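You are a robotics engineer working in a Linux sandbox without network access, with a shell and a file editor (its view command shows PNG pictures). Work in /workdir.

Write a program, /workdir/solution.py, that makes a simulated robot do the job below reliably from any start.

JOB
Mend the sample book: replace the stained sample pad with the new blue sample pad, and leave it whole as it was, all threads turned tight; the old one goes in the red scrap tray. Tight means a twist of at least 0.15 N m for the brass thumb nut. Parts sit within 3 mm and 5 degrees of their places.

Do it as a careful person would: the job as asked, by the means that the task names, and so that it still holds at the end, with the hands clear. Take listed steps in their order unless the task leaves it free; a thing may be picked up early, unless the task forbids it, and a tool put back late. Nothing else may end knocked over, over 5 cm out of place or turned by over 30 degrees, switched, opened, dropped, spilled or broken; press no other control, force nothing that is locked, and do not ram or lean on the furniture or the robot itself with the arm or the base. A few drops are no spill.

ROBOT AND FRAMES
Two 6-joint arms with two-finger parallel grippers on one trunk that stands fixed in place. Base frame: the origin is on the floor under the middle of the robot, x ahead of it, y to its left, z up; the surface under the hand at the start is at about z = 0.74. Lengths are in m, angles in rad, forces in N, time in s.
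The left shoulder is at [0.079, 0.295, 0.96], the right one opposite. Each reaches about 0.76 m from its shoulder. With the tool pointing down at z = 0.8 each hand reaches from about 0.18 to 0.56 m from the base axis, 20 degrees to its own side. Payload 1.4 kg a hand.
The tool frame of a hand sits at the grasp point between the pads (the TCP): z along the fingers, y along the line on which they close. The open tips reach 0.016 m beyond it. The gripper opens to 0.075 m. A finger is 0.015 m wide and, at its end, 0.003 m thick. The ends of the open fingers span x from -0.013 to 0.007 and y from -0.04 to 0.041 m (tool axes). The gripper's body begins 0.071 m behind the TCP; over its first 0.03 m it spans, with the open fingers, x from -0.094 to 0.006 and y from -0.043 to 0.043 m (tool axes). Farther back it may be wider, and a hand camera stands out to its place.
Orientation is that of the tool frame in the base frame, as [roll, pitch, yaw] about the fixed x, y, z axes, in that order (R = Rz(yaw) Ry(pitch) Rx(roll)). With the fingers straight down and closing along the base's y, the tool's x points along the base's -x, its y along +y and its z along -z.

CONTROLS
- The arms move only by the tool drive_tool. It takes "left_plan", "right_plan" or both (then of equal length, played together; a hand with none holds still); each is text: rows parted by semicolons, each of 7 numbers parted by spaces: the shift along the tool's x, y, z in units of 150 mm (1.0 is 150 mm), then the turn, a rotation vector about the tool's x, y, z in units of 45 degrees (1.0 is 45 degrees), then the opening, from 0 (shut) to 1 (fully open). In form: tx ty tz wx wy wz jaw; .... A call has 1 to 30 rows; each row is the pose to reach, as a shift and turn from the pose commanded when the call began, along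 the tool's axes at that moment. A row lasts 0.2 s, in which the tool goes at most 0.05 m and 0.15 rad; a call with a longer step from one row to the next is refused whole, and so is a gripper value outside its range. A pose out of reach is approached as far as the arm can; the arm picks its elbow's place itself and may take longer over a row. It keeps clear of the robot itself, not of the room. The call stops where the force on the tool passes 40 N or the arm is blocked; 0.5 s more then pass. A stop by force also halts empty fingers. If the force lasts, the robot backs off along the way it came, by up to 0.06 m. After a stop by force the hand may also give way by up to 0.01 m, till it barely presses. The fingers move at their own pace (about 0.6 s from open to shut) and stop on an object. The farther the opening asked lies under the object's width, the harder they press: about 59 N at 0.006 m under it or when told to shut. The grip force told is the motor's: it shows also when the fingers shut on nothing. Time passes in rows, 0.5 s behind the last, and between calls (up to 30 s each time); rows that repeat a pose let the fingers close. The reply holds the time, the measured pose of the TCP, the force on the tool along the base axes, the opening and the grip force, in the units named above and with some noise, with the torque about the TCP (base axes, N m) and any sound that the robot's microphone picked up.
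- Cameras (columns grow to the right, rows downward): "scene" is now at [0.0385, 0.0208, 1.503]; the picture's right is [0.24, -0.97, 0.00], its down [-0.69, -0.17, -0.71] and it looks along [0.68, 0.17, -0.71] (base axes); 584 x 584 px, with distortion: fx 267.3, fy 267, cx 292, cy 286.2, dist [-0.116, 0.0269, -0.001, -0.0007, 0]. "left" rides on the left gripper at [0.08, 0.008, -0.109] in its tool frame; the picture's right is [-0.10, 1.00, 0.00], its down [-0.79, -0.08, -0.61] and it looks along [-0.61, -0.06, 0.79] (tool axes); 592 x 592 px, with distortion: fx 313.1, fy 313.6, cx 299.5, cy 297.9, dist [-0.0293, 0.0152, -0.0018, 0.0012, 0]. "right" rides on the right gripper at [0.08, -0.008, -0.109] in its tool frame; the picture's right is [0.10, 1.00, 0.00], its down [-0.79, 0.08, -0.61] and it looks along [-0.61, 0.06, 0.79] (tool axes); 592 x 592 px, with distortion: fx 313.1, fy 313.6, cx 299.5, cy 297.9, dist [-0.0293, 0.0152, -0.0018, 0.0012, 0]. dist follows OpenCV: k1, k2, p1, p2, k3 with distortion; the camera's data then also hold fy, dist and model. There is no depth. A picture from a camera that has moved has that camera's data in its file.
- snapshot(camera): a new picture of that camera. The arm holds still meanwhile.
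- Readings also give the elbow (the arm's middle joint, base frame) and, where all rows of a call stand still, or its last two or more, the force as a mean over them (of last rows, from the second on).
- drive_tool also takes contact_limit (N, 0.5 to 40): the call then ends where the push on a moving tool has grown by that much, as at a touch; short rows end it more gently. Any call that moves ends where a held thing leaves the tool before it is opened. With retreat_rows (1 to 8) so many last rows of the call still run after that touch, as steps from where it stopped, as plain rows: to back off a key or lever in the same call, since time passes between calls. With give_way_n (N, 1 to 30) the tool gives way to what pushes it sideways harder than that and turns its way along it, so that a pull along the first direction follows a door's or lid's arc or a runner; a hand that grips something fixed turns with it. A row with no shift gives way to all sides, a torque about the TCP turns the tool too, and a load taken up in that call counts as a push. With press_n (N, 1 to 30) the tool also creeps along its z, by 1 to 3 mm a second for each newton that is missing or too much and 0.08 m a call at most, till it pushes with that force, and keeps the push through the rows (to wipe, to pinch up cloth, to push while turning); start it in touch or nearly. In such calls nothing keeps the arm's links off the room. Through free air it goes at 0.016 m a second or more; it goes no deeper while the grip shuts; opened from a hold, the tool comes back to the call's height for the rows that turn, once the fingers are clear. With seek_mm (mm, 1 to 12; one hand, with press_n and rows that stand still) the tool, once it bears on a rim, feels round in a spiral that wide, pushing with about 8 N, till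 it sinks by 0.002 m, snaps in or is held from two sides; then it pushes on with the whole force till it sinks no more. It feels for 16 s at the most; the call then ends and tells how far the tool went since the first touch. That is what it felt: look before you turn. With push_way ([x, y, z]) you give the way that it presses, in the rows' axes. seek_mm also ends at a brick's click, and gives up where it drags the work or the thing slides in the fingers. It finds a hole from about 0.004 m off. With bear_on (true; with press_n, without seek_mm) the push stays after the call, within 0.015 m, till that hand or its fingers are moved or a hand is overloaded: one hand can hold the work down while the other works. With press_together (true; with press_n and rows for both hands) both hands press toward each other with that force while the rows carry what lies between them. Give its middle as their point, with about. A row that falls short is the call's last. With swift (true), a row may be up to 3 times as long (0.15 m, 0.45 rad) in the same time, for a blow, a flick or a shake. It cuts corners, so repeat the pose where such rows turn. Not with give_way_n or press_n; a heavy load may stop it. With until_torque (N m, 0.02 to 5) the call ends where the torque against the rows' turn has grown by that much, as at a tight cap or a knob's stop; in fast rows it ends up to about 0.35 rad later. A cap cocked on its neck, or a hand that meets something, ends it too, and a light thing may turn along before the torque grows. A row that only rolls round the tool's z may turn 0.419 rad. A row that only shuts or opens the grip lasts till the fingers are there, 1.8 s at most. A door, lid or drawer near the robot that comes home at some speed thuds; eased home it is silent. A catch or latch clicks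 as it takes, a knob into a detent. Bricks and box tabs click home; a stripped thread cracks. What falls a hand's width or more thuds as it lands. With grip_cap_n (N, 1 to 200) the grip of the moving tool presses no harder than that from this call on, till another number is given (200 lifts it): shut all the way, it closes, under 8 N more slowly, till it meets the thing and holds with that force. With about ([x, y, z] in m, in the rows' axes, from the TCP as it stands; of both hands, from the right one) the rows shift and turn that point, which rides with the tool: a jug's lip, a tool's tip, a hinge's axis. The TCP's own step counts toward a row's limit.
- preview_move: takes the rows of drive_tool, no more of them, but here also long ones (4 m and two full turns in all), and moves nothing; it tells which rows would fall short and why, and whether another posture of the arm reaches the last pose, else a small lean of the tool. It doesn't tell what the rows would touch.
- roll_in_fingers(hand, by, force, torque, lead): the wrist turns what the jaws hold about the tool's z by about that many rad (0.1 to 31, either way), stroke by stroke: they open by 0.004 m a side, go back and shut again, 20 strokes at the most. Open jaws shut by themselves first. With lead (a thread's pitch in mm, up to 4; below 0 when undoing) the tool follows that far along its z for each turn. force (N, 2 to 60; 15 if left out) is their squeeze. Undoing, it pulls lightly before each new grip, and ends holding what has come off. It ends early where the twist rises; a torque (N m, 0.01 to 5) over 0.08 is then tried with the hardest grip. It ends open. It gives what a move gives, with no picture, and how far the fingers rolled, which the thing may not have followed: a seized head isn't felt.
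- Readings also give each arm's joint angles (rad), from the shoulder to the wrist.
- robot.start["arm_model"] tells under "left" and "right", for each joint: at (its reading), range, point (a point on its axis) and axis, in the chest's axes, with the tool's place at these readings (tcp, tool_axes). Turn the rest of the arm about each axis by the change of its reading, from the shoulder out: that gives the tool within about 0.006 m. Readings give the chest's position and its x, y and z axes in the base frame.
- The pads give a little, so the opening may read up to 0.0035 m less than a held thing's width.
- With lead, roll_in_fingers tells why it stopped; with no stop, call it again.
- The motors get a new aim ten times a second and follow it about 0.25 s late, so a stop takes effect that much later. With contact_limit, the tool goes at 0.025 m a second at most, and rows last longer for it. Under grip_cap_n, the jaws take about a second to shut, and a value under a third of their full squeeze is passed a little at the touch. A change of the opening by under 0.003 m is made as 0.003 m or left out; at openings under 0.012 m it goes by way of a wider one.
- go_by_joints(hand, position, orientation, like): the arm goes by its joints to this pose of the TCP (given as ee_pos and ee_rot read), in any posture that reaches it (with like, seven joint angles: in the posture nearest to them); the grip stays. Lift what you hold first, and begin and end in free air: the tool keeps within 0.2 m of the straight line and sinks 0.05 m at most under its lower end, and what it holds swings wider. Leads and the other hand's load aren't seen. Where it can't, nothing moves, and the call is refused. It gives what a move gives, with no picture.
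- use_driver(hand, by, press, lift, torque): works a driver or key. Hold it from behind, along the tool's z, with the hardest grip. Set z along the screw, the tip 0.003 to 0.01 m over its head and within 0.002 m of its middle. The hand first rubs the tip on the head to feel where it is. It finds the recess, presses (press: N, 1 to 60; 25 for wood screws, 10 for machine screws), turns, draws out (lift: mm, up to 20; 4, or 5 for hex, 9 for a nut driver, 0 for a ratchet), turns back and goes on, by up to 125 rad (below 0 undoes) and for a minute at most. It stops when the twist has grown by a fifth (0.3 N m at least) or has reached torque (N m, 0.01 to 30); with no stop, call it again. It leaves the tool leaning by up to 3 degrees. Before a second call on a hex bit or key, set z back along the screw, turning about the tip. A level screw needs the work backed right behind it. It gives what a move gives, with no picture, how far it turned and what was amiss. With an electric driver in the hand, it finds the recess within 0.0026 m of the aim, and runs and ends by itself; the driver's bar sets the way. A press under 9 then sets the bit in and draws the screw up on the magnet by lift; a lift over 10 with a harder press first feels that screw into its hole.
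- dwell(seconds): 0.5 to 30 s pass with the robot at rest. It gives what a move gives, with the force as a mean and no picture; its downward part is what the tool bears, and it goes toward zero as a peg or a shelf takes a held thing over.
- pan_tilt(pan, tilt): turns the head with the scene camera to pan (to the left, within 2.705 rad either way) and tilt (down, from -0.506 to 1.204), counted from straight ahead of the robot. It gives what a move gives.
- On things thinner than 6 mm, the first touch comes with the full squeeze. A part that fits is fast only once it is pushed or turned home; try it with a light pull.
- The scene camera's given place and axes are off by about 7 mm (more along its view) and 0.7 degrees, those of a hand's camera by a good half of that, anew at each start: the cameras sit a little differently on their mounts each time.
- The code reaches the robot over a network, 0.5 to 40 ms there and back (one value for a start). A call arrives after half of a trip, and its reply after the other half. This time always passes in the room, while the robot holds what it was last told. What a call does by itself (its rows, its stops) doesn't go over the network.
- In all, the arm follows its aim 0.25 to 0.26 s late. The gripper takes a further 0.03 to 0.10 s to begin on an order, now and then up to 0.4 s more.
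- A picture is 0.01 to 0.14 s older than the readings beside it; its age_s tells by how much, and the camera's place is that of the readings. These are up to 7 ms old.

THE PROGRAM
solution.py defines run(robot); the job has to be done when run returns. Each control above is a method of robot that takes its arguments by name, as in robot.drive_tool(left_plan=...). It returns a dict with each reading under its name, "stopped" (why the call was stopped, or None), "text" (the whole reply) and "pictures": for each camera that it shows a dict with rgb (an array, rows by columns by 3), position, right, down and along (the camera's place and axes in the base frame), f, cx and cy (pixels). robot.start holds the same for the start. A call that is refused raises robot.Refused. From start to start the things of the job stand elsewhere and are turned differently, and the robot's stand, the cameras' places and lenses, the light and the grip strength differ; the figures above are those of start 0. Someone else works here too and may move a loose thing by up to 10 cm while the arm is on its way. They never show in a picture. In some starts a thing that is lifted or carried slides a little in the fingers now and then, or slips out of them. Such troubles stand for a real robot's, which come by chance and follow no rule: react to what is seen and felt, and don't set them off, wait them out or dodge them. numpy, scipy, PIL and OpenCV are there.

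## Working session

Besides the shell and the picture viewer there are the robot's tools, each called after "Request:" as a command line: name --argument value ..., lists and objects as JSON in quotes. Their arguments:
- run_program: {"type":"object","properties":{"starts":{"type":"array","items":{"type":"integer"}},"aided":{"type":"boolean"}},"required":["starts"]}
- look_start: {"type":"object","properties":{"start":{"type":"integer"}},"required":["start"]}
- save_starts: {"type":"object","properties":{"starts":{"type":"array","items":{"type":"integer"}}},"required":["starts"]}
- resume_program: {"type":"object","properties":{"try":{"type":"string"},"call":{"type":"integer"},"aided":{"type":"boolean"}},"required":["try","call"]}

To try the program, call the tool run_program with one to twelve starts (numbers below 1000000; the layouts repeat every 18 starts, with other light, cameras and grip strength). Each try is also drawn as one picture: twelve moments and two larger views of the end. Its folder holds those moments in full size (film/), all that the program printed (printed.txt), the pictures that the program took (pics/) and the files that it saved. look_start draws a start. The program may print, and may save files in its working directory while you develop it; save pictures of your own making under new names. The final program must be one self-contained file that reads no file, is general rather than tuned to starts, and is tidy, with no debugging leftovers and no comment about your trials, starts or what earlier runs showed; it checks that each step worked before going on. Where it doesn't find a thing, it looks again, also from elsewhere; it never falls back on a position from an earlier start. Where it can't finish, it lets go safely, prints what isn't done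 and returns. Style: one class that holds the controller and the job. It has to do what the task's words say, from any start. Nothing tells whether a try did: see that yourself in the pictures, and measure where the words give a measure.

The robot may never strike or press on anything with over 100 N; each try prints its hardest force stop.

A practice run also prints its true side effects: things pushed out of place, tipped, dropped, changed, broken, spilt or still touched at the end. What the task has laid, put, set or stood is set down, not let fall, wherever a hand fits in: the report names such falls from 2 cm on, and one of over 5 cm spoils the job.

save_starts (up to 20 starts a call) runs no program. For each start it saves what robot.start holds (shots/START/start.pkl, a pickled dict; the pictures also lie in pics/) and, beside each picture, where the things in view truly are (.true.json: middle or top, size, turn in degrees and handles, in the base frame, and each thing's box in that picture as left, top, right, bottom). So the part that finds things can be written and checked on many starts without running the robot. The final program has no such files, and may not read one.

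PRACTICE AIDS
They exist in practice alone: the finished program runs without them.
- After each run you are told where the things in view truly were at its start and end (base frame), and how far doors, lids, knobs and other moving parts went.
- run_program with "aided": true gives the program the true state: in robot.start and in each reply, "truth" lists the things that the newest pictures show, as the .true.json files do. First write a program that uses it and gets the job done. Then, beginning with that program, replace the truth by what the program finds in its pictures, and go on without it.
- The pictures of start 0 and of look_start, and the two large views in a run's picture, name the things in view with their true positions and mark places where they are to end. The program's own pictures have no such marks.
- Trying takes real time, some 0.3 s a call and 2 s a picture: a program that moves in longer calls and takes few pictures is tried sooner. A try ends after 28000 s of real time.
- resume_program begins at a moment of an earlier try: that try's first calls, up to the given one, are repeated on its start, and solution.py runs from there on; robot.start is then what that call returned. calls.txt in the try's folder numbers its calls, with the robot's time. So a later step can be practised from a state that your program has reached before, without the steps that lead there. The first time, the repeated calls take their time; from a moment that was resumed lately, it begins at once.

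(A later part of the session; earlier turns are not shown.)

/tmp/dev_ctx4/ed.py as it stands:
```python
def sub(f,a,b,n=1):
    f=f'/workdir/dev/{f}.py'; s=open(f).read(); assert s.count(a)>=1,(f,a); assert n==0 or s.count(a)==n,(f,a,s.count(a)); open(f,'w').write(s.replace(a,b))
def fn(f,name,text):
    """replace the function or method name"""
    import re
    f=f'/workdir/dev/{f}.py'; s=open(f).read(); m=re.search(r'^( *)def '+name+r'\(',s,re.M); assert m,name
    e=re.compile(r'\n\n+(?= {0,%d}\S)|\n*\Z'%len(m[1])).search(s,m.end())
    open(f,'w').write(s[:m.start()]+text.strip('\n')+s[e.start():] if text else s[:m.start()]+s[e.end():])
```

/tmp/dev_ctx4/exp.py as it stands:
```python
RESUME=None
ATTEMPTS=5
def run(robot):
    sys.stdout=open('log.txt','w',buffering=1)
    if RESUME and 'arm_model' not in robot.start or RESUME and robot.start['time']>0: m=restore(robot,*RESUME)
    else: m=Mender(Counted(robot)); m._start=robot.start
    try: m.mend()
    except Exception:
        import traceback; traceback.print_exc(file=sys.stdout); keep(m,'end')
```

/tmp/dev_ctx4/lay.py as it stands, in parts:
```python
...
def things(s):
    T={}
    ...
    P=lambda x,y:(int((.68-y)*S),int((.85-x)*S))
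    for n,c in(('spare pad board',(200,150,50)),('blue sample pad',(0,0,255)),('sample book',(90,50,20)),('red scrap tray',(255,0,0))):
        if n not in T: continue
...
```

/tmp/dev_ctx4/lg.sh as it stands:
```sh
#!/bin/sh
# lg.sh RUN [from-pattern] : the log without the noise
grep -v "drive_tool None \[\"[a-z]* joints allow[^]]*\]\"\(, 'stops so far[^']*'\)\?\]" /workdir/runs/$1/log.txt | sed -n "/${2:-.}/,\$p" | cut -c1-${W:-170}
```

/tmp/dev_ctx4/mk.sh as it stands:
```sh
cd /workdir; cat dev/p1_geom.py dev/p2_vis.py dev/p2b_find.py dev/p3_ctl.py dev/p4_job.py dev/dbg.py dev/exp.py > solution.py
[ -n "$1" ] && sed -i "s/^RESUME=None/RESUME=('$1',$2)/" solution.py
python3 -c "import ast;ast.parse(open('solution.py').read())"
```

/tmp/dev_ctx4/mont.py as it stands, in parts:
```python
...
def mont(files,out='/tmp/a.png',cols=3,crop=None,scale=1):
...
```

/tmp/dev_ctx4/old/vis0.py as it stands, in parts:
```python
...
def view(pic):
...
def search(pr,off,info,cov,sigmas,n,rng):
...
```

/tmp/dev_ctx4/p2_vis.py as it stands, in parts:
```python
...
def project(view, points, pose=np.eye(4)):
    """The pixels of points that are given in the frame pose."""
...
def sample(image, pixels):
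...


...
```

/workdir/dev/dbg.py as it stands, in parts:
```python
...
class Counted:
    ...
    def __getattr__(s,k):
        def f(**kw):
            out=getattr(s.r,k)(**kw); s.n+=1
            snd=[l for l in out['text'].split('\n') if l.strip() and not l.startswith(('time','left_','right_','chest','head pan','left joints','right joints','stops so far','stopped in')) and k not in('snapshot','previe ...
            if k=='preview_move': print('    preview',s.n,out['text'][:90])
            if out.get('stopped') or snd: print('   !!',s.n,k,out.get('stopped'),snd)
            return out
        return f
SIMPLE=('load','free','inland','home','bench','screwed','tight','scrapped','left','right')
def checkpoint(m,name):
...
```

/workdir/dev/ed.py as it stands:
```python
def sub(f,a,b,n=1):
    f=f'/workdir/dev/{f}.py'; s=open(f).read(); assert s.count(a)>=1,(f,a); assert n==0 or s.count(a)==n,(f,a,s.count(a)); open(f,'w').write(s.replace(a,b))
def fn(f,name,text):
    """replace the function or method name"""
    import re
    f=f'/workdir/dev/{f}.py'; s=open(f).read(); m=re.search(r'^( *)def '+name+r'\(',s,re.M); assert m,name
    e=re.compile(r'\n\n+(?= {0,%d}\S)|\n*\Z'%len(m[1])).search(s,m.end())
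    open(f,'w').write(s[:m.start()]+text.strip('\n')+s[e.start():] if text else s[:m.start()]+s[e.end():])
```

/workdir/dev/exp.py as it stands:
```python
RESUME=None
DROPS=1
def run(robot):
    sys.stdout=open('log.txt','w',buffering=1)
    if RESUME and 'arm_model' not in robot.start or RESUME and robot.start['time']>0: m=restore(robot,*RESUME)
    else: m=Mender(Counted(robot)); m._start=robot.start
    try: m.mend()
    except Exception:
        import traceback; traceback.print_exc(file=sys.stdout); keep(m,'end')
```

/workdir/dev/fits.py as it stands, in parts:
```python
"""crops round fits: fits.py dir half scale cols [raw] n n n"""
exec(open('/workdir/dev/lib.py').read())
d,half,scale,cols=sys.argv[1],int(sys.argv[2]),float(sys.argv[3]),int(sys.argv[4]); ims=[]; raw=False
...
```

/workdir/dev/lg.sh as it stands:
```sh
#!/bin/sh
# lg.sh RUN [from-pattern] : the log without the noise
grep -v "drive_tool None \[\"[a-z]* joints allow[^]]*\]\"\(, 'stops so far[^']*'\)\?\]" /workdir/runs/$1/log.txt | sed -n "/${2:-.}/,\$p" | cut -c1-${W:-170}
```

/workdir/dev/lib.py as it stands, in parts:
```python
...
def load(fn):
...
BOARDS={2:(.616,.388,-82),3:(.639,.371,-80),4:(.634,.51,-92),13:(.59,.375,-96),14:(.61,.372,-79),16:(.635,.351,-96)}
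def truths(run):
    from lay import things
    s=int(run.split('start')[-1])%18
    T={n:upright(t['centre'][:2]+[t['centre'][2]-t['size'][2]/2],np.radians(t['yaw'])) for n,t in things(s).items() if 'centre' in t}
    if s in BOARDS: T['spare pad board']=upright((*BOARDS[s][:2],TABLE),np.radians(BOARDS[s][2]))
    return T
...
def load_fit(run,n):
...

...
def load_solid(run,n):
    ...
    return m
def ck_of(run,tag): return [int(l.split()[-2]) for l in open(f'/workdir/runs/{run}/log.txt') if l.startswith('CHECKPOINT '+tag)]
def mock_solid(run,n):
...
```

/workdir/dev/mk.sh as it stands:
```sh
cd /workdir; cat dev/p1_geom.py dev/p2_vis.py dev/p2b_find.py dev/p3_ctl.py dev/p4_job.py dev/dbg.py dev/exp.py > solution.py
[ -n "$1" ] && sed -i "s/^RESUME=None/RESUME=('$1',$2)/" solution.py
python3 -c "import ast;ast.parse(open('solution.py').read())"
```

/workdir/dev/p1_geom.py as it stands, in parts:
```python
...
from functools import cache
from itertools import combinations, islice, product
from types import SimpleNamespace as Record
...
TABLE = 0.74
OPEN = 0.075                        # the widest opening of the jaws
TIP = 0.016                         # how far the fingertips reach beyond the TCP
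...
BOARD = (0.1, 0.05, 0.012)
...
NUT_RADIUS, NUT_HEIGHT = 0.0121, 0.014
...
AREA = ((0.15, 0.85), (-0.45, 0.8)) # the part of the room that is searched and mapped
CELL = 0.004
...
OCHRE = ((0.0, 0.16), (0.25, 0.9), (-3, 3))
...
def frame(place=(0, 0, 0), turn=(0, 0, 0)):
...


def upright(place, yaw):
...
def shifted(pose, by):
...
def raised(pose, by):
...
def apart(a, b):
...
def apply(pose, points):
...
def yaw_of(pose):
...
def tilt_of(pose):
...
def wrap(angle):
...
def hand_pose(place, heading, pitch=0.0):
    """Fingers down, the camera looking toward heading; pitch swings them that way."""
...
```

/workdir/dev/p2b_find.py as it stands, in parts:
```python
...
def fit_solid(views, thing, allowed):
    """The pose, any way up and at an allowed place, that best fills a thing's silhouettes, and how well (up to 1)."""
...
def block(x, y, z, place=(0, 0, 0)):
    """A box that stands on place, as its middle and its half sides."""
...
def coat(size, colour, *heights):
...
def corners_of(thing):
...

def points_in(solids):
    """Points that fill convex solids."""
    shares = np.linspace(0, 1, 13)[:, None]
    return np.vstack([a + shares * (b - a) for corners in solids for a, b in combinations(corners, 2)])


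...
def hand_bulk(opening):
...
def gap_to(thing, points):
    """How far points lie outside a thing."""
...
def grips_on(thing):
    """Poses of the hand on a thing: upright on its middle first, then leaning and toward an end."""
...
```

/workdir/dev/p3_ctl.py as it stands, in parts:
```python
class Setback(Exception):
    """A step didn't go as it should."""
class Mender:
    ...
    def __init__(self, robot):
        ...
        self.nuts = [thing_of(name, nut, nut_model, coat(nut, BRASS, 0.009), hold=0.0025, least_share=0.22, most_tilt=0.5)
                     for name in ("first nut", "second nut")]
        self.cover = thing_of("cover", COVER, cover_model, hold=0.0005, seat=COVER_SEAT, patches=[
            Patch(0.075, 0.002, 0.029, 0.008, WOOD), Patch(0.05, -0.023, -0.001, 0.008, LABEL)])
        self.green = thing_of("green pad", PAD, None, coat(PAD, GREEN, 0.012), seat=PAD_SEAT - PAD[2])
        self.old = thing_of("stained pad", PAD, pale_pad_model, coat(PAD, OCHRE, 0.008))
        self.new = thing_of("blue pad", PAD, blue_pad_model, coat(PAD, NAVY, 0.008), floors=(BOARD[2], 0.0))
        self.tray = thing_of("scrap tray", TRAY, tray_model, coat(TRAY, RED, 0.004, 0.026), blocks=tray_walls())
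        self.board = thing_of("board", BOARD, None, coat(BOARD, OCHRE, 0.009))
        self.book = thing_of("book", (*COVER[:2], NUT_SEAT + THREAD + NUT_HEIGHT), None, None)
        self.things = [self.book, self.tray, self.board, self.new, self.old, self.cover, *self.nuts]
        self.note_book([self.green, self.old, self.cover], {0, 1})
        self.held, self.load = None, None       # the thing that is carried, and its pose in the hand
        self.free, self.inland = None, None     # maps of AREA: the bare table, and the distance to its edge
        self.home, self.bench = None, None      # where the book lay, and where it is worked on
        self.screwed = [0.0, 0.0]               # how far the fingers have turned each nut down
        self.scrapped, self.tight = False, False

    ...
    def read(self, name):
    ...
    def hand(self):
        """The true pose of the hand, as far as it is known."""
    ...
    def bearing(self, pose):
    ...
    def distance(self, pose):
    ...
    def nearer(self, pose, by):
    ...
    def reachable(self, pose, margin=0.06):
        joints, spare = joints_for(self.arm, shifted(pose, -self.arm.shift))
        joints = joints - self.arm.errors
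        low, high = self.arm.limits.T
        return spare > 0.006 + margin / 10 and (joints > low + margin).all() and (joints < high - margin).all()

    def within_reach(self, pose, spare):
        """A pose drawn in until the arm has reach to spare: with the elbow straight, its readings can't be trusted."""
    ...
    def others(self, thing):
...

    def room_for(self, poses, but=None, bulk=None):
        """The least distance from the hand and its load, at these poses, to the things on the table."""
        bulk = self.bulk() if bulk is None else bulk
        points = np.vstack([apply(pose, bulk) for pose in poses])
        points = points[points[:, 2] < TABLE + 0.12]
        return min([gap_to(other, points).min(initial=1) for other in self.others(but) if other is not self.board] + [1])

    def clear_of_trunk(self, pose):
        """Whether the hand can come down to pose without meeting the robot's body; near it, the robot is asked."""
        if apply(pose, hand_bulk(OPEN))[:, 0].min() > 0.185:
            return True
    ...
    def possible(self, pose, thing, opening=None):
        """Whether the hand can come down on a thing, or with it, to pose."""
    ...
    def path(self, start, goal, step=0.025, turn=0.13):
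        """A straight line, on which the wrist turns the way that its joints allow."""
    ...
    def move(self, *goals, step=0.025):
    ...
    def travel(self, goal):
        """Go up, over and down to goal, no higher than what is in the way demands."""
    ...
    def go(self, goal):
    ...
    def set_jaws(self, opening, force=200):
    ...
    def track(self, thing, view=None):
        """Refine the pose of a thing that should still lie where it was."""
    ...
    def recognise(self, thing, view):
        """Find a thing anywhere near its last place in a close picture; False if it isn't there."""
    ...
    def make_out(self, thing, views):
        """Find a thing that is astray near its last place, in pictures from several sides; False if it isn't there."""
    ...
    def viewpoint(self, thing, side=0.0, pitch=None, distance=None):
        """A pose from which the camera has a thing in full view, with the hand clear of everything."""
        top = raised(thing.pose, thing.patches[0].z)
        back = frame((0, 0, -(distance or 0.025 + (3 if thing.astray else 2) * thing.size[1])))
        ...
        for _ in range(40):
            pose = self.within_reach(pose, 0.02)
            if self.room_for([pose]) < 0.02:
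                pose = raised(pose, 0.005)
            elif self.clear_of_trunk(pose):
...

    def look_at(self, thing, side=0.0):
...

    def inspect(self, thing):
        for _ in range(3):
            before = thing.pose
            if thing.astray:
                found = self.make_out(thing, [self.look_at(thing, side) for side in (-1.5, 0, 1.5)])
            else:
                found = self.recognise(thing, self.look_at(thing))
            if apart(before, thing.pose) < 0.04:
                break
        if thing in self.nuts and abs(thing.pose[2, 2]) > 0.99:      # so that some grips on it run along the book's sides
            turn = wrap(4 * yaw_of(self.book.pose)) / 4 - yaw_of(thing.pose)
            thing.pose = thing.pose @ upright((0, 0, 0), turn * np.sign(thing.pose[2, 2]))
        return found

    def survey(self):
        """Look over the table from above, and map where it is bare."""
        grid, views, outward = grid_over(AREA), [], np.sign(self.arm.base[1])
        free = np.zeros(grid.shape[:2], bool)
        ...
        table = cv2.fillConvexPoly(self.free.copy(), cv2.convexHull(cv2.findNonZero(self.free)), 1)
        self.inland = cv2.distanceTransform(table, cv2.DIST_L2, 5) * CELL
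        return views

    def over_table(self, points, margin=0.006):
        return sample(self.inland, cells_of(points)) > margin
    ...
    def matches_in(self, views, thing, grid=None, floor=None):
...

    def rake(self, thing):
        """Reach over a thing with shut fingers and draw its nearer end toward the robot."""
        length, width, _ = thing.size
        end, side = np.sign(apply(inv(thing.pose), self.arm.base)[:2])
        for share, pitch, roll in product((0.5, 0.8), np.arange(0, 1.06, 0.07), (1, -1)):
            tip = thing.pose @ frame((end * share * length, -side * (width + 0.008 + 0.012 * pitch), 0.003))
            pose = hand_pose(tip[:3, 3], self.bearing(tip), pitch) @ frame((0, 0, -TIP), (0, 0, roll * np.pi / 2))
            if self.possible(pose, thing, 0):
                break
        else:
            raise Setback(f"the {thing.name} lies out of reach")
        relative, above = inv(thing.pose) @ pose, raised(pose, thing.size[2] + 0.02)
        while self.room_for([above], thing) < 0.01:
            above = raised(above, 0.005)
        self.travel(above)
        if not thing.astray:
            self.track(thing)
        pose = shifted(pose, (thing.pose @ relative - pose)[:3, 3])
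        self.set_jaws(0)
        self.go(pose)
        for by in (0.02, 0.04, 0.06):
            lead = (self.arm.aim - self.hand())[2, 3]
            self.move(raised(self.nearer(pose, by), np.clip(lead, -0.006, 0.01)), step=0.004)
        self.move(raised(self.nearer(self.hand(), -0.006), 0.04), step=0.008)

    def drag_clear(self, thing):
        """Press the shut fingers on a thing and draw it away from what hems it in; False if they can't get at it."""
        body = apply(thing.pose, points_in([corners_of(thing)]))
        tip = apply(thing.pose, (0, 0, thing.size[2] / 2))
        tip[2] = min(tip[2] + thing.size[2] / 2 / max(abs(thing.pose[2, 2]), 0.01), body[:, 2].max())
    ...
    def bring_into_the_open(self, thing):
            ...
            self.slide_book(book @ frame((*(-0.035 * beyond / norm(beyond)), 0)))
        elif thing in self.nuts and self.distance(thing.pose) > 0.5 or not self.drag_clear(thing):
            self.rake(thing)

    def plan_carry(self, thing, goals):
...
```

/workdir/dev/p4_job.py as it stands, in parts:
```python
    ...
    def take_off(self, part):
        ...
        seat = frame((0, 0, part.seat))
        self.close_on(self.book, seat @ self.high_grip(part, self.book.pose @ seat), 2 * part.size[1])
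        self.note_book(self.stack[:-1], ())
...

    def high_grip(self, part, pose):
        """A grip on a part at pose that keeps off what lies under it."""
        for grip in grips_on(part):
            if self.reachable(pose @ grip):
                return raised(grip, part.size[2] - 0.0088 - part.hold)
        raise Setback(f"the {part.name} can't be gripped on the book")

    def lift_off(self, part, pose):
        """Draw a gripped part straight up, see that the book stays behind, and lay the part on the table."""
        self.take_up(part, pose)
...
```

```bash
cd /workdir; cat > /tmp/mv.py <<'E'
exec(open('/workdir/dev/lib.py').read())
from lay import things
n=0
for r in sorted(glob.glob('/workdir/runs/02[2-9]_*')+glob.glob('/workdir/runs/031_*')):
    s=int(r.split('start')[-1].split('_')[0]); T=things(s%18)
    try: L=open(r+'/log.txt').read()
    except: continue
    if 'CHECKPOINT put_on blue' not in L: continue
    n+=1
    g=re.search(r'blue  \[(-?\d+), (-?\d+), (\d+)\] (-?\d+) (\d+)',L[L.index('CHECKPOINT put_on blue'):])
    if g:
        d=np.array([int(g[1]),int(g[2])])-np.array(T['blue sample pad']['centre'][:2])*1e3
        if norm(d)>8: print(r[-12:],d.round(),g[3],g[4],T['blue sample pad']['yaw'],g[5])
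print(n)
for s in range(18):
    T=things(s); b=T['blue sample pad']; B=T.get('spare pad board'); B=(B['centre'][:2],B['yaw']) if B else BOARDS.get(s)
    c=np.array(b['centre'][:2])-(.06,.3); print(s,b['centre'][:2],'dist %.2f'%norm(c),'rel yaw %.0f'%np.degrees(wrap(2*(np.radians(b['yaw'])-np.arctan2(c[1],c[0])))/2),B)
E
python3 /tmp/mv.py; grep -c "> rake blue" runs/02[789]*/log.txt runs/031*/log.txt | grep -v ":0" | tr '\n' ' '; echo; grep -c "> drag_clear blue" runs/02[789]*/log.txt runs/031*/log.txt | grep -v ":0" | tr '\n' ' '
```

```text
031_start107 [ 5. 25.] 758 58 69.0 0
35
0 [0.632, 0.442] dist 0.59 rel yaw -81 ([0.559, 0.378], -76.0)
1 [0.603, 0.295] dist 0.54 rel yaw -54 ([0.596, 0.343], -107.0)
2 [0.592, 0.324] dist 0.53 rel yaw 8 (0.616, 0.388, -82)
3 [0.638, 0.456] dist 0.60 rel yaw -14 (0.639, 0.371, -80)
4 [0.672, 0.597] dist 0.68 rel yaw -55 (0.634, 0.51, -92)
5 [0.554, 0.514] dist 0.54 rel yaw 27 ([0.534, 0.45], -82.0)
6 [0.644, 0.435] dist 0.60 rel yaw -19 ([0.597, 0.353], -105.0)
7 [0.545, 0.324] dist 0.49 rel yaw -85 ([0.53, 0.372], -76.0)
8 [0.657, 0.252] dist 0.60 rel yaw -86 ([0.642, 0.236], -90.0)
9 [0.494, 0.287] dist 0.43 rel yaw -81 ([0.484, 0.386], -90.0)
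10 [0.588, 0.508] dist 0.57 rel yaw 49 ([0.569, 0.51], -92.0)
11 [0.523, 0.393] dist 0.47 rel yaw -40 ([0.512, 0.429], -89.0)
12 [0.599, 0.358] dist 0.54 rel yaw 81 ([0.547, 0.38], -82.0)
13 [0.645, 0.417] dist 0.60 rel yaw -4 (0.59, 0.375, -96)
14 [0.639, 0.277] dist 0.58 rel yaw 47 (0.61, 0.372, -79)
15 [0.561, 0.314] dist 0.50 rel yaw -39 ([0.542, 0.362], -67.0)
16 [0.67, 0.317] dist 0.61 rel yaw 39 (0.635, 0.351, -96)
17 [0.502, 0.372] dist 0.45 rel yaw 60 ([0.482, 0.385], -110.0)
runs/027_start54/log.txt:2 runs/027_start62/log.txt:2 runs/029_start94/log.txt:1 runs/031_start94/log.txt:1 
runs/029_start84/log.txt:1 runs/029_start85/log.txt:1 runs/029_start94/log.txt:1 runs/031_start80/log.txt:3 runs/031_start90/log.txt:12 runs/031_start94/log.txt:1 
```

```bash
cd /workdir; for r in 027_start54 027_start62 031_start80 031_start94; do echo == $r; W=150 sh dev/lg.sh $r "CHECKPOINT put_on blue" | grep -v "preview\|  fit\|  drag" | sed '/> pick/q' | cut -c1-200 | sed 's/e \[.*o 0/o 0/; s/| sampl.*//'; done; grep -h "spare" runs/027_start54/printed.txt | head -2
```

```text
== 027_start54
CHECKPOINT put_on blue pad 485 t777
 > find book 486
 > find blue pad 488
 > rake blue pad 490
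   shut t796 [649.6 491.1 793.6] o 0.0 44.6   blue  [631, 443, 752] 113 13 
 > find blue pad 504
   open t814 [603.1 435.6 831.7] o 0.075 0.0   blue  [586, 431, 758] 109 0 
 > rake blue pad 509
   shut t823 [610.1 478.2 808.3] o 0.0 42.7   blue  [586, 431, 758] 109 0 
 > find blue pad 523
   open t841 [566.  427.3 836.7] o 0.075 0.0   blue  [560, 415, 758] 132 0 
 > pick blue pad 528
== 027_start62
CHECKPOINT put_on blue pad 500 t785
 > find book 501
 > find blue pad 503
 > rake blue pad 505
   shut t804 [693.8 290.1 801.8] o 0.0 33.8   blue  [657, 252, 758] -91 0 
 > find blue pad 519
   open t823 [629.2 254.5 834.7] o 0.075 0.0   blue  [630, 248, 758] -76 0 
 > rake blue pad 522
   shut t829 [657.3 292.3 806.5] o 0.0 33.8   blue  [630, 248, 758] -76 0 
 > find blue pad 532
   open t844 [602.3 251.4 834.1] o 0.075 0.1   blue  [601, 247, 758] -59 0 
 > pick blue pad 537
== 031_start80
CHECKPOINT put_on blue pad 672 t1083
 > find book 673
 > find blue pad 675
 > drag_clear blue pad 677
   shut t1098 [618.1 255.7 832.9] o 0.0 34.7   blue  [657, 252, 758] -91 0 
 > find blue pad 696
   open t1127 [593.2 255.  831.9] o 0.0747 0.0   blue  [633, 252, 758] -103 0 
 > drag_clear blue pad 699
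   shut t1129 [594.3 254.5 835.2] o 0.0 38.0   blue  [633, 252, 758] -103 0 
 > find blue pad 715
   open t1153 [578.  262.8 835.8] o 0.075 0.1   blue  [609, 258, 758] -90 0 
 > drag_clear blue pad 718
   shut t1156 [577.1 263.1 835.9] o 0.0 38.7   blue  [609, 258, 758] -90 0 
 > find blue pad 739
   open t1180 [560.2 268.3 841.9] o 0.075 0.1   blue  [576, 264, 753] -90 16 
 > pick blue pad 742
== 031_start94
CHECKPOINT put_on blue pad 686 t1067
 > find book 688
 > find blue pad 690
 > drag_clear blue pad 693
 > rake blue pad 693
   shut t1090 [654.7 651.7 804.7] o 0.0 38.6   blue  [673, 596, 758] 151 0 
 > find blue pad 703
   open t1106 [607.5 568.5 836.8] o 0.075 0.2   blue  [654, 587, 758] 178 0 
 > pick blue pad 706
```

```bash
cd /workdir; cat > /tmp/m.py <<'E'
exec(open('/workdir/dev/lib.py').read())
ims=[]
for r,ns in (('031_start90',(158,169)),('027_start54',None)):
    if ns is None:
        L=open(f'/workdir/runs/{r}/log.txt').read(); L=L[L.index('CHECKPOINT put_on blue'):]; L=L[:L.index('> pick')]
        ns=[int(x) for x in re.findall(r'> find blue pad \d+\n(?:   open.*\n)?    fit(\d+)',L)]
    for n in ns:
        f=load_fit(r,n); im=f['view'].rgb.astype(np.uint8)
        im=cv2.resize(im[:470,60:530],(330,330),interpolation=cv2.INTER_AREA); cv2.putText(im,r+' '+str(n),(3,14),0,.5,(255,255,0)); ims.append(im)
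mont(ims,cols=3)
E
python3 /tmp/m.py
```

```text
(no output)
```

View /tmp/a.png

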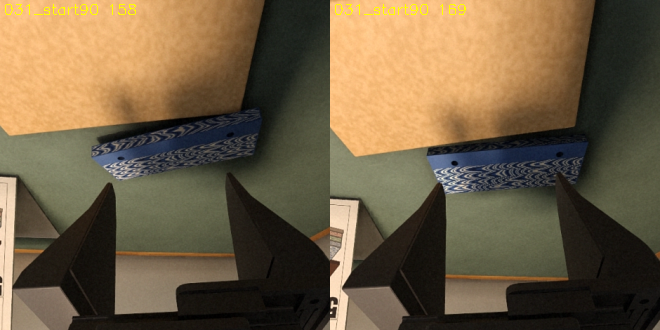

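```bash
cd /workdir; cat > /tmp/b.py <<'E'
exec(open('/workdir/dev/lib.py').read())
from lay import things
print({s:things(s)['spare pad board']['size'] for s in (0,1,5,7,8,9,17)})
for r in sorted(glob.glob('/workdir/runs/031_*')+glob.glob('/workdir/runs/029_*'),key=lambda r:int(r.split('start')[-1])%18):
    c=pickle.load(open(sorted(glob.glob(r+'/ck_*.pkl'),key=lambda p:int(p.split('_')[-1][:-4]))[0],'rb')); B=truths(r)['spare pad board']; p=c['poses'][2]
    print(int(r.split('start')[-1])%18,None if p is None else ((inv(B)@p)[:2,3]*1e3).round(),None if p is None else round(np.degrees(wrap(2*yaw_of(inv(B)@p))/2)),end=' | ')
E
python3 /tmp/b.py
```

```text
{0: [0.2, 0.1, 0.012], 1: [0.2, 0.1, 0.012], 5: [0.2, 0.1, 0.012], 7: [0.2, 0.1, 0.012], 8: [0.2, 0.1, 0.012], 9: [0.2, 0.1, 0.012], 17: [0.2, 0.1, 0.012]}
0 [-4. -0.] 0 | 1 [-1. -7.] -1 | 2 [-72.  -8.] 6 | 3 [29. -2.] 4 | 4 [4. 0.] -4 | 4 [4. 0.] -4 | 5 [-1. -4.] 2 | 6 [5. 7.] -3 | 7 [-8. -6.] -8 | 8 [ -6. -12.] 2 | 8 [ -6. -12.] 2 | 9 [-4. -6.] -2 | 10 [ -4. -11.] 4 | 11 [-81. -21.] 61 | 11 [-81. -21.] 61 | 12 [-7. -8.] -2 | 13 [-6. -9.] 0 | 13 [-6. -9.] 0 | 14 [-7. -7.] -1 | 15 [-5. -2.] -1 | 16 [-10.  -6.] -4 | 16 [-6. -6.] -4 | 17 [-7. -7.] -2 | 17 [-3. -5.] -2 | 
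```

```bash
cd /workdir; cat > /tmp/e1.py <<'E'
from ed import *
sub('p3_ctl','''        return spare > 0.006 + margin / 10 and (joints > low + margin).all() and (joints < high - margin).all()
''','''        return (spare > 0.006 + margin / 10 and (joints > low + margin).all() and (joints < high - margin).all()
                and not self.past_table_end(pose))

    def past_table_end(self, pose):
        """How far the hand or the forearm would stand out past the table's left end, where a wall may be."""
        outermost = max(apply(pose, hand_bulk(OPEN))[:, 1].max(), apply(pose, self.arm.wrist)[1] + 0.08)
        return max(0, outermost - self.table_end)
''')
sub('p3_ctl','''        self.home, self.bench = None, None ''','''        self.table_end = AREA[1][1]
        self.home, self.bench = None, None ''')
sub('p3_ctl','''        self.inland = cv2.distanceTransform(table, cv2.DIST_L2, 5) * CELL
''','''        self.inland = cv2.distanceTransform(table, cv2.DIST_L2, 5) * CELL
        if self.arm is self.left:
            self.table_end = grid[table > 0][:, 1].max()
''')
sub('p3_ctl','''            pose = self.within_reach(pose, 0.02)
            if self.room_for([pose]) < 0.02:''','''            pose = self.within_reach(shifted(pose, (0, -self.past_table_end(pose), 0)), 0.02)
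            if self.room_for([pose]) < 0.02:''')
fn('p3_ctl','room_for','''
    def room_for(self, poses, but=None, bulk=None):
        """The least distance from the hand and its load, at these poses, to the things on the table."""
        bulk = self.bulk() if bulk is None else bulk
        points = np.vstack([apply(pose, bulk) for pose in poses])
        points = points[points[:, 2] < TABLE + 0.12]
        beside_board = but is not None and but is not self.book and lies_low(but)
        return min([gap_to(other, points).min(initial=1) for other in self.others(but)
                    if beside_board or other is not self.board] + [1])
''')
sub('p2b_find','''def points_in(solids):
''','''def lies_low(thing):
    """Whether a thing lies flat on the table itself."""
    return thing.pose is not None and apply(thing.pose, corners_of(thing))[:, 2].max() < TABLE + thing.size[2] + 0.007


def points_in(solids):
''')
sub('p3_ctl','''coat(BOARD, OCHRE, 0.009))''','''coat(BOARD, OCHRE, 0.009), blocks=[block(*BOARD[:2], 0.016)])''')
fn('p3_ctl','inspect','''
    def inspect(self, thing):
        """Look for a thing close up at its last place; False if it isn't there."""
        for _ in range(3):
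            before = thing.pose
            views = [self.look_at(thing, side) for side in ((-1.5, 0, 1.5) if thing.astray else (0,))]
            found = self.make_out(thing, views) if thing.astray else self.recognise(thing, *views)
            if apart(before, thing.pose) < 0.04:
                break
        if thing in self.nuts and abs(thing.pose[2, 2]) > 0.99:     # so that some grips on it run along the book's sides
            turn = wrap(4 * yaw_of(self.book.pose)) / 4 - yaw_of(thing.pose)
            thing.pose = thing.pose @ upright((0, 0, 0), turn * np.sign(thing.pose[2, 2]))
        if thing is self.new and lies_low(thing):                   # the board is bare then, and may be in the way
            matches = self.matches_in(views, self.board)
            self.board.pose = next((match.pose for match in matches if match.score > 0.55), self.board.pose)
        return found
''')
fn('p3_ctl','rake','''
    def rake(self, thing):
        """Reach over a thing with shut fingers and draw its nearer end toward the robot; False if there is no room."""
        length, width, _ = thing.size
        end, side = np.sign(apply(inv(thing.pose), self.arm.base)[:2])
        body = points_in([corners_of(thing)])
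        pulls = list(takewhile(lambda by: self.room_for([self.nearer(thing.pose, by)], thing, body) > 0, (0.02, 0.04, 0.06)))
        tips = ((thing.pose @ frame((end * share * length, -side * (width + 0.008 + 0.012 * pitch), 0.003)), pitch)
                for share in (0.5 if tilt_of(thing.pose) < 0.1 else 0.3, 0.8) for pitch in np.arange(0, 1.06, 0.07))
        poses = (hand_pose(tip[:3, 3], self.bearing(tip), pitch) @ upright((0, 0, -TIP), roll * np.pi / 2)
                 for tip, pitch in tips for roll in (1, -1))
        pose = next((pose for pose in poses if self.possible(pose, thing, 0)), None)
        if pose is None or not pulls:
            return False
        relative, above = inv(thing.pose) @ pose, raised(pose, thing.size[2] + 0.02)
        while self.room_for([above], thing) < 0.01:
            above = raised(above, 0.005)
        self.travel(above)
        if not thing.astray:
            self.track(thing)
        pose = shifted(pose, (thing.pose @ relative - pose)[:3, 3])
        self.set_jaws(0)
        self.go(pose)
        for by in pulls:
            lead = (self.arm.aim - self.hand())[2, 3]
            self.move(raised(self.nearer(pose, by), np.clip(lead, -0.006, 0.01)), step=0.004)
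        self.move(raised(self.nearer(self.hand(), -0.006), 0.04), step=0.008)
        return True
''')
sub('p1_geom','islice, product','islice, product, takewhile')
sub('p3_ctl','''        elif thing in self.nuts and self.distance(thing.pose) > 0.5 or not self.drag_clear(thing):
            self.rake(thing)
''','''        elif not (self.distance(thing.pose) > 0.48 and self.rake(thing) or self.drag_clear(thing) or self.rake(thing)):
            raise Setback(f"the {thing.name} can't be got at")
''')
fn('p4_job','high_grip','''
    def high_grip(self, part, pose):
        """A grip on a part at pose that keeps off what lies under it; the cover is wider than that."""
        depth = 0.0085 if part is self.cover else 0.007
        for grip in grips_on(part):
            if self.reachable(pose @ grip):
                return raised(grip, part.size[2] - depth - part.hold)
        raise Setback(f"the {part.name} can't be gripped on the book")
''')
sub('dbg',"SIMPLE=('load',","SIMPLE=('table_end','load',")
sub('dbg',"'stops so far','stopped in'","'stops so far','stopped in','hardest press'")
sub('dbg',"            if k=='preview_move': print('    preview',s.n,out['text'][:90])\n","")
E
cd dev; PYTHONPATH=. python3 /tmp/e1.py; cd ..; sh dev/mk.sh; grep -n "Setback\|CHECKPOINT" runs/031_start91/log.txt | sed -n 1,12p | cut -c1-100; n=$(grep -n "can't be laid flat" runs/031_start91/log.txt | head -1 | cut -d: -f1); head -$n runs/031_start91/log.txt | grep -v "preview\|hole" | tail -32 | cut -c1-150 | sed 's/| sampl.*//'
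```

```text
35:CHECKPOINT unscrew 1 76 t131
108:Setback: the second nut slipped out of the fingers.
113:CHECKPOINT retrieve second nut 241 t378
136:CHECKPOINT unscrew 0 274 t433
211:Setback: the first nut slipped out of the fingers.
216:CHECKPOINT retrieve first nut 451 t692
228:CHECKPOINT take_off cover 465 t728
237:Setback: the cover slipped out of the fingers.
242:CHECKPOINT retrieve cover 484 t756
263:CHECKPOINT take_off stained pad 515 t804
273:Setback: the stained pad slipped out of the fingers.
278:CHECKPOINT retrieve stained pad 534 t833
   open t1916 [330.  371.  809.2] e [1.1 0.5 0.9] 0.2 Fz -0.3 Tz 0.06 o 0.0746 0.0   brass [333, 352, 747] 71 180 
    solid second nut 0.95 [331.6 351.9 745.9] 44 6
      solid20 truth [([407, 216, 799], 148.0, 0), ([333, 352, 747], 71.0, 180)]
 > pick second nut 2181
   shut t1951 [323.5 347.7 757.1] e [ 6.2  3.5 10. ] -0.5 Fz 7.7 Tz 0.03 o 0.0237 52.2   brass [329, 355, 747] 71 179 
 > set_down  2203
   open t1961 [337.  361.1 766.2] e [0.2 0.3 1.4] -0.2 Fz 0.7 Tz 0.0 o 0.0446 0.1   brass [344, 353, 752] 135 90 
 > find second nut 2209
   open t1970 [329.6 375.5 820.3] e [-0.3 -0.8 -0.9] -0.1 Fz 0.2 Tz 0.01 o 0.0747 0.1   brass [344, 353, 752] 135 90 
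    solid second nut 0.93 [341.3 351.1 752.4] -47 89
      solid21 truth [([407, 216, 799], 148.0, 0), ([344, 353, 752], 135.0, 90)]
 > pick second nut 2327
   shut t1992 [346.  354.8 761.9] e [-0.  -1.4  2.2] -0.2 Fz 2.0 Tz -0.01 o 0.0232 53.3   brass [344, 352, 752] 133 90 
 > set_down  2332
   open t2002 [327.  350.4 760.1] e [1.7 1.2 0.9] 0.4 Fz -0.9 Tz -0.02 o 0.0442 0.1   brass [334, 354, 747] 91 180 
 > find second nut 2338
   open t2011 [332.6 372.2 810.7] e [ 0.9 -0.   0. ] 0.1 Fz -0.5 Tz -0.01 o 0.075 0.0   brass [334, 354, 747] 91 180 
    solid second nut 0.94 [332.  354.1 746.3] 102 6
      solid22 truth [([407, 216, 799], 148.0, 0), ([334, 354, 747], 91.0, 180)]
 > pick second nut 2543
   shut t2037 [332.5 349.2 757.7] e [ 7.3  1.7 10.2] -0.5 Fz 8.6 Tz -0.02 o 0.0235 53.5   brass [338, 356, 747] 90 178 
 > set_down  2553
   open t2048 [337.9 361.6 766.9] e [0.7 0.2 2. ] -0.3 Fz 1.6 Tz -0.02 o 0.0445 0.1   brass [333, 366, 752] -45 90 
 > find second nut 2559
   open t2056 [329.2 375.1 820.3] e [-1.  -1.8 -0.9] 0.2 Fz -1.1 Tz 0.01 o 0.075 0.0   brass [333, 366, 752] -45 90 
    solid second nut 0.92 [329.9 364.3 753.6] -48 88
      solid23 truth [([407, 216, 799], 148.0, 0), ([333, 366, 752], -45.0, 90)]
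 > pick second nut 2673
   shut t2078 [336.  369.5 761.8] e [-0.3 -1.   1. ] -0.2 Fz 1.6 Tz 0.0 o 0.023 52.6   brass [333, 365, 752] -47 90 
 > set_down  2678
   open t2089 [329.2 349.8 760.2] e [3.8 0.6 1.4] 0.1 Fz -0.3 Tz 0.02 o 0.0442 0.1   brass [335, 353, 747] 30 180 
Setback: the second nut can't be laid flat.
```

```bash
cd /workdir; grep -A1 "solid second nut\|solid first nut" runs/031_start91/log.txt | grep -v "^--" | paste - - | sed 's/ \+/ /g; s/solid //' | awk '{print}' | cut -c1-170 | tail -24; cat dev/solids.py
```

```text
 first nut 0.72 [440.7 157.5 749.3] 49 174	 solid11 truth [([441, 159, 747], 40.0, 180), ([332, 353, 747], 46.0, 0)]
 first nut 0.72 [442. 157.7 748.6] -57 179	 solid12 truth [([441, 159, 747], 40.0, 180), ([332, 353, 747], 46.0, 0)]
 first nut 0.93 [373.5 393.1 754.1] 48 87	 solid13 truth [([375, 394, 752], -136.0, 90), ([332, 353, 747], 46.0, 0)]
 first nut 0.89 [376.6 392.7 750.5] -160 178	 solid14 truth [([378, 393, 747], 139.0, 0), ([332, 353, 747], 46.0, 0)]
 second nut 0.36 [301.7 256.9 749.9] 162 175	 solid15 truth [([407, 216, 799], 148.0, 0), ([301, 260, 747], 150.0, 180)]
 second nut 0.89 [300. 258.9 748.6] -153 179	 solid16 truth [([407, 216, 799], 148.0, 0), ([301, 260, 747], 150.0, 180)]
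 second nut 0.92 [330.5 359.1 753.4] 148 89	 solid17 truth [([407, 216, 799], 148.0, 0), ([333, 360, 752], 135.0, 90)]
 second nut 0.95 [331.5 353. 748.1] -43 175	 solid18 truth [([407, 216, 799], 148.0, 0), ([333, 354, 747], 109.0, 180)]
 second nut 0.93 [331. 359.1 753.1] 138 88	 solid19 truth [([407, 216, 799], 148.0, 0), ([334, 361, 752], 133.0, 90)]
 second nut 0.95 [331.6 351.9 745.9] 44 6	 solid20 truth [([407, 216, 799], 148.0, 0), ([333, 352, 747], 71.0, 180)]
 second nut 0.93 [341.3 351.1 752.4] -47 89	 solid21 truth [([407, 216, 799], 148.0, 0), ([344, 353, 752], 135.0, 90)]
 second nut 0.94 [332. 354.1 746.3] 102 6	 solid22 truth [([407, 216, 799], 148.0, 0), ([334, 354, 747], 91.0, 180)]
 second nut 0.92 [329.9 364.3 753.6] -48 88	 solid23 truth [([407, 216, 799], 148.0, 0), ([333, 366, 752], -45.0, 90)]
 second nut 0.95 [333.3 352.8 745.7] 103 3	 solid24 truth [([407, 216, 799], 148.0, 0), ([335, 353, 747], 30.0, 180)]
 second nut 0.93 [331.9 361.6 753.1] -61 89	 solid25 truth [([407, 216, 799], 148.0, 0), ([335, 363, 752], -45.0, 90)]
 second nut 0.94 [333.7 352.4 748.4] -18 176	 solid26 truth [([407, 216, 799], 148.0, 0), ([335, 353, 747], -10.0, 180)]
 second nut 0.91 [327. 361.9 753.2] 131 90	 solid27 truth [([407, 216, 799], 148.0, 0), ([330, 363, 752], -47.0, 90)]
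 second nut 0.94 [330.6 351.4 747.6] -108 179	 solid28 truth [([407, 216, 799], 148.0, 0), ([332, 352, 747], -68.0, 180)]
 second nut 0.91 [330.6 358.6 753.5] 133 88	 solid29 truth [([407, 216, 799], 148.0, 0), ([333, 360, 752], -47.0, 90)]
 second nut 0.96 [340. 362.5 746. ] -53 4	 solid30 truth [([407, 216, 799], 148.0, 0), ([342, 363, 747], -114.0, 180)]
 second nut 0.93 [328.1 364.8 753.1] -51 88	 solid31 truth [([407, 216, 799], 148.0, 0), ([331, 366, 752], 133.0, 90)]
 second nut 0.95 [332.2 352.7 748. ] -71 177	 solid32 truth [([407, 216, 799], 148.0, 0), ([333, 353, 747], 180.0, 180)]
 second nut 0.89 [332.7 359.1 753.3] -44 87	 solid33 truth [([407, 216, 799], 148.0, 0), ([334, 360, 752], 135.0, 90)]
 second nut 0.90 [334.4 363.5 749.8] -102 177	 solid34 truth [([407, 216, 799], 148.0, 0), ([336, 364, 747], 126.0, 0)]
import sys,time; sys.path.insert(0,'/workdir/dev')
from lib import *
from multiprocessing import Pool
def one(a):
    run,n=a; d=load_solid(run,n); t0=time.process_time()
    pose,fill=fit_solid(d['views'],d['thing'],d['places']); c=apply(pose,(0,0,d['size'][2]/2))
    if not d['truth']: return f'{run} {n} no truth {fill:.2f}'
    t=min(d['truth'],key=lambda t:norm(t['centre']-c))
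    return f"{run[-2:]} {n:2d} {d['name'][:7]:7} fill {fill:.2f} err {((c-t['centre'])*1e3).round(1)} tilt {np.degrees(tilt_of(pose)):.0f}/{t['tilt']} off {norm((d['pose'][:3,3]-t['centre'])[:2])*1e3:.0f} {time.process_time()-t0:.1f}s"
if __name__=='__main__':
    jobs=[(a.split(':')[0],int(n)) for a in sys.argv[1:] for n in a.split(':')[1].split(',')]
    print('\n'.join(Pool(4).map(one,jobs)))
```

```bash
cd /workdir; cat > /tmp/s.py <<'E'
import sys,time; sys.path.insert(0,'/workdir/dev')
from lib import *
from multiprocessing import Pool
def dark(view,pose):
    x, y = np.mgrid[-8:8.1:0.5, -8:8.1:0.5] / 1000
    rgb = sample(view.rgb, project(view, np.stack([x, y, np.full_like(x, NUT_HEIGHT)], -1), pose)); light=rgb.mean(-1)
    closed = cv2.morphologyEx(light, cv2.MORPH_CLOSE, cv2.getStructuringElement(cv2.MORPH_ELLIPSE, (15, 15)))
    return cv2.blur(1 - light / (closed + 1), (5, 5))[np.hypot(x, y) < 0.004].max()
def one(a):
    run,n,nxt=a; d=load_solid(run,n)
    pose,fill=fit_solid(d['views'],d['thing'],d['places']); c=apply(pose,(0,0,.007))
    out=f'{run} {n} next {nxt}:'; ims=[]
    for v in d['views']:
        e=v.pose[:3,3]-c; f=pose[:3,2]@e/norm(e); P=pose if f>0 else pose@frame((0,0,NUT_HEIGHT),(0,np.pi,0))
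        out+=f'  {f:+.2f} {dark(v,P):.2f}'
        u,w=project(v,c).astype(int).clip(36,592-36); ims.append(cv2.resize((255*(v.rgb[w-36:w+36,u-36:u+36]/255)**.7).astype(np.uint8),None,fx=1.6,fy=1.6))
    return out,np.hstack(ims)
if __name__=='__main__':
    jobs=[]
    for r in sorted(glob.glob('/workdir/runs/031_*')+glob.glob('/workdir/runs/029_*')):
        S=re.findall(r'solid (?:first|second) nut ([\d.]+) \[ *([\d.]+) +([-\d.]+).*\n +solid(\d+) truth (.*)',open(r+'/log.txt').read())
        T=[min(eval(s[4]),key=lambda t:np.hypot(t[0][0]-float(s[1]),t[0][1]-float(s[2])),default=(0,0,-1))[2] for s in S]
        for k,s in enumerate(S[:-1]):
            if 60<T[k]<120 and float(s[0])>.6: jobs.append((r.split('/')[-1],int(s[3]),T[k+1]))
    R=Pool(4).map(one,jobs); print('\n'.join(r[0] for r in R)); mont([r[1] for r in R if 'start91' in r[0]][:6]+[r[1] for r in R][:6],cols=3)
E
python3 /tmp/s.py
```

```text
029_start79 1 next 0:  -0.18 0.29  +0.51 0.14  +0.08 0.06
029_start79 17 next 0:  +0.27 0.13  -0.58 0.82  -0.43 0.84
029_start81 24 next 0:  +0.61 0.23  -0.09 0.33  -0.65 0.89
029_start83 4 next 0:  +0.32 0.11  -0.52 0.74  -0.34 0.73
029_start84 2 next 180:  +0.36 0.73  -0.51 0.21  -0.40 0.11
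029_start84 5 next 0:  +0.33 0.06  -0.56 0.91  -0.45 0.75
029_start84 8 next 0:  +0.33 0.09  -0.54 0.90  -0.45 0.73
029_start84 21 next 0:  -0.61 0.96  -0.34 0.78  +0.54 0.07
029_start85 4 next 90:  -0.50 0.82  +0.17 0.11  +0.42 0.18
029_start85 5 next 90:  +0.46 0.20  +0.29 0.18  -0.56 0.82
029_start85 6 next 0:  +0.46 0.20  +0.25 0.20  -0.60 0.81
029_start87 6 next 90:  +0.57 0.86  +0.26 0.29  -0.58 0.18
029_start87 7 next 180:  +0.52 0.91  +0.24 0.38  -0.60 0.08
029_start87 9 next 180:  +0.57 0.90  +0.26 0.23  -0.58 0.18
029_start87 11 next 0:  -0.58 0.94  -0.28 0.57  +0.59 0.07
029_start87 27 next 180:  +0.56 0.94  +0.33 0.47  -0.54 0.16
029_start87 29 next 90:  -0.56 0.96  -0.36 0.66  +0.50 0.07
029_start87 30 next 180:  +0.56 0.90  +0.34 0.64  -0.53 0.18
029_start87 32 next 180:  +0.57 0.97  +0.31 0.49  -0.54 0.18
029_start87 34 next 0:  -0.57 0.95  -0.31 0.65  +0.55 0.07
029_start87 38 next 0:  -0.25 0.59  -0.60 0.93  +0.15 0.15
029_start88 17 next 0:  +0.30 0.13  -0.57 0.81  -0.40 0.66
029_start89 14 next 0:  +0.41 0.13  -0.05 0.04  -0.62 0.94
029_start89 16 next 90:  +0.04 0.62  +0.30 0.41  -0.39 0.26
029_start89 17 next 0:  -0.22 0.77  -0.54 0.97  +0.25 0.22
029_start94 4 next 0:  -0.33 0.88  +0.54 0.12  +0.37 0.11
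031_start103 14 next 90:  +0.04 0.04  +0.59 0.13  -0.01 0.07
031_start103 15 next 0:  +0.52 0.13  +0.24 0.15  -0.60 0.84
031_start107 3 next 0:  -0.33 0.80  +0.53 0.21  +0.45 0.18
031_start83 1 next 90:  +0.24 0.05  +0.63 0.09  +0.04 0.20
031_start83 2 next 0:  +0.04 0.07  +0.63 0.10  +0.00 0.28
031_start88 17 next 0:  -0.33 0.88  +0.54 0.22  +0.44 0.17
031_start91 13 next 0:  -0.55 0.87  -0.30 0.48  +0.57 0.06
031_start91 17 next 180:  +0.36 0.66  -0.52 0.15  -0.37 0.09
031_start91 19 next 180:  +0.35 0.50  -0.52 0.19  -0.34 0.09
031_start91 21 next 180:  +0.32 0.47  -0.53 0.19  -0.38 0.09
031_start91 23 next 180:  +0.36 0.66  -0.52 0.15  -0.38 0.08
031_start91 25 next 180:  +0.35 0.54  -0.53 0.16  -0.38 0.13
031_start91 27 next 180:  +0.33 0.68  -0.55 0.16  -0.35 0.13
031_start91 29 next 180:  +0.34 0.44  -0.52 0.20  -0.35 0.11
031_start91 31 next 180:  +0.35 0.49  -0.54 0.12  -0.35 0.10
031_start91 33 next 0:  -0.29 0.70  +0.58 0.08  +0.44 0.09
031_start92 5 next 0:  -0.60 0.98  -0.36 0.69  +0.52 0.08
031_start95 2 next 90:  +0.13 0.03  +0.60 0.09  -0.04 0.11
031_start95 3 next 0:  +0.04 0.26  +0.60 0.08  -0.07 0.27
031_start95 16 next 0:  -0.64 0.91  +0.05 0.14  +0.65 0.13
031_start96 3 next 0:  -0.03 0.12  +0.62 0.08  +0.09 0.33
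```

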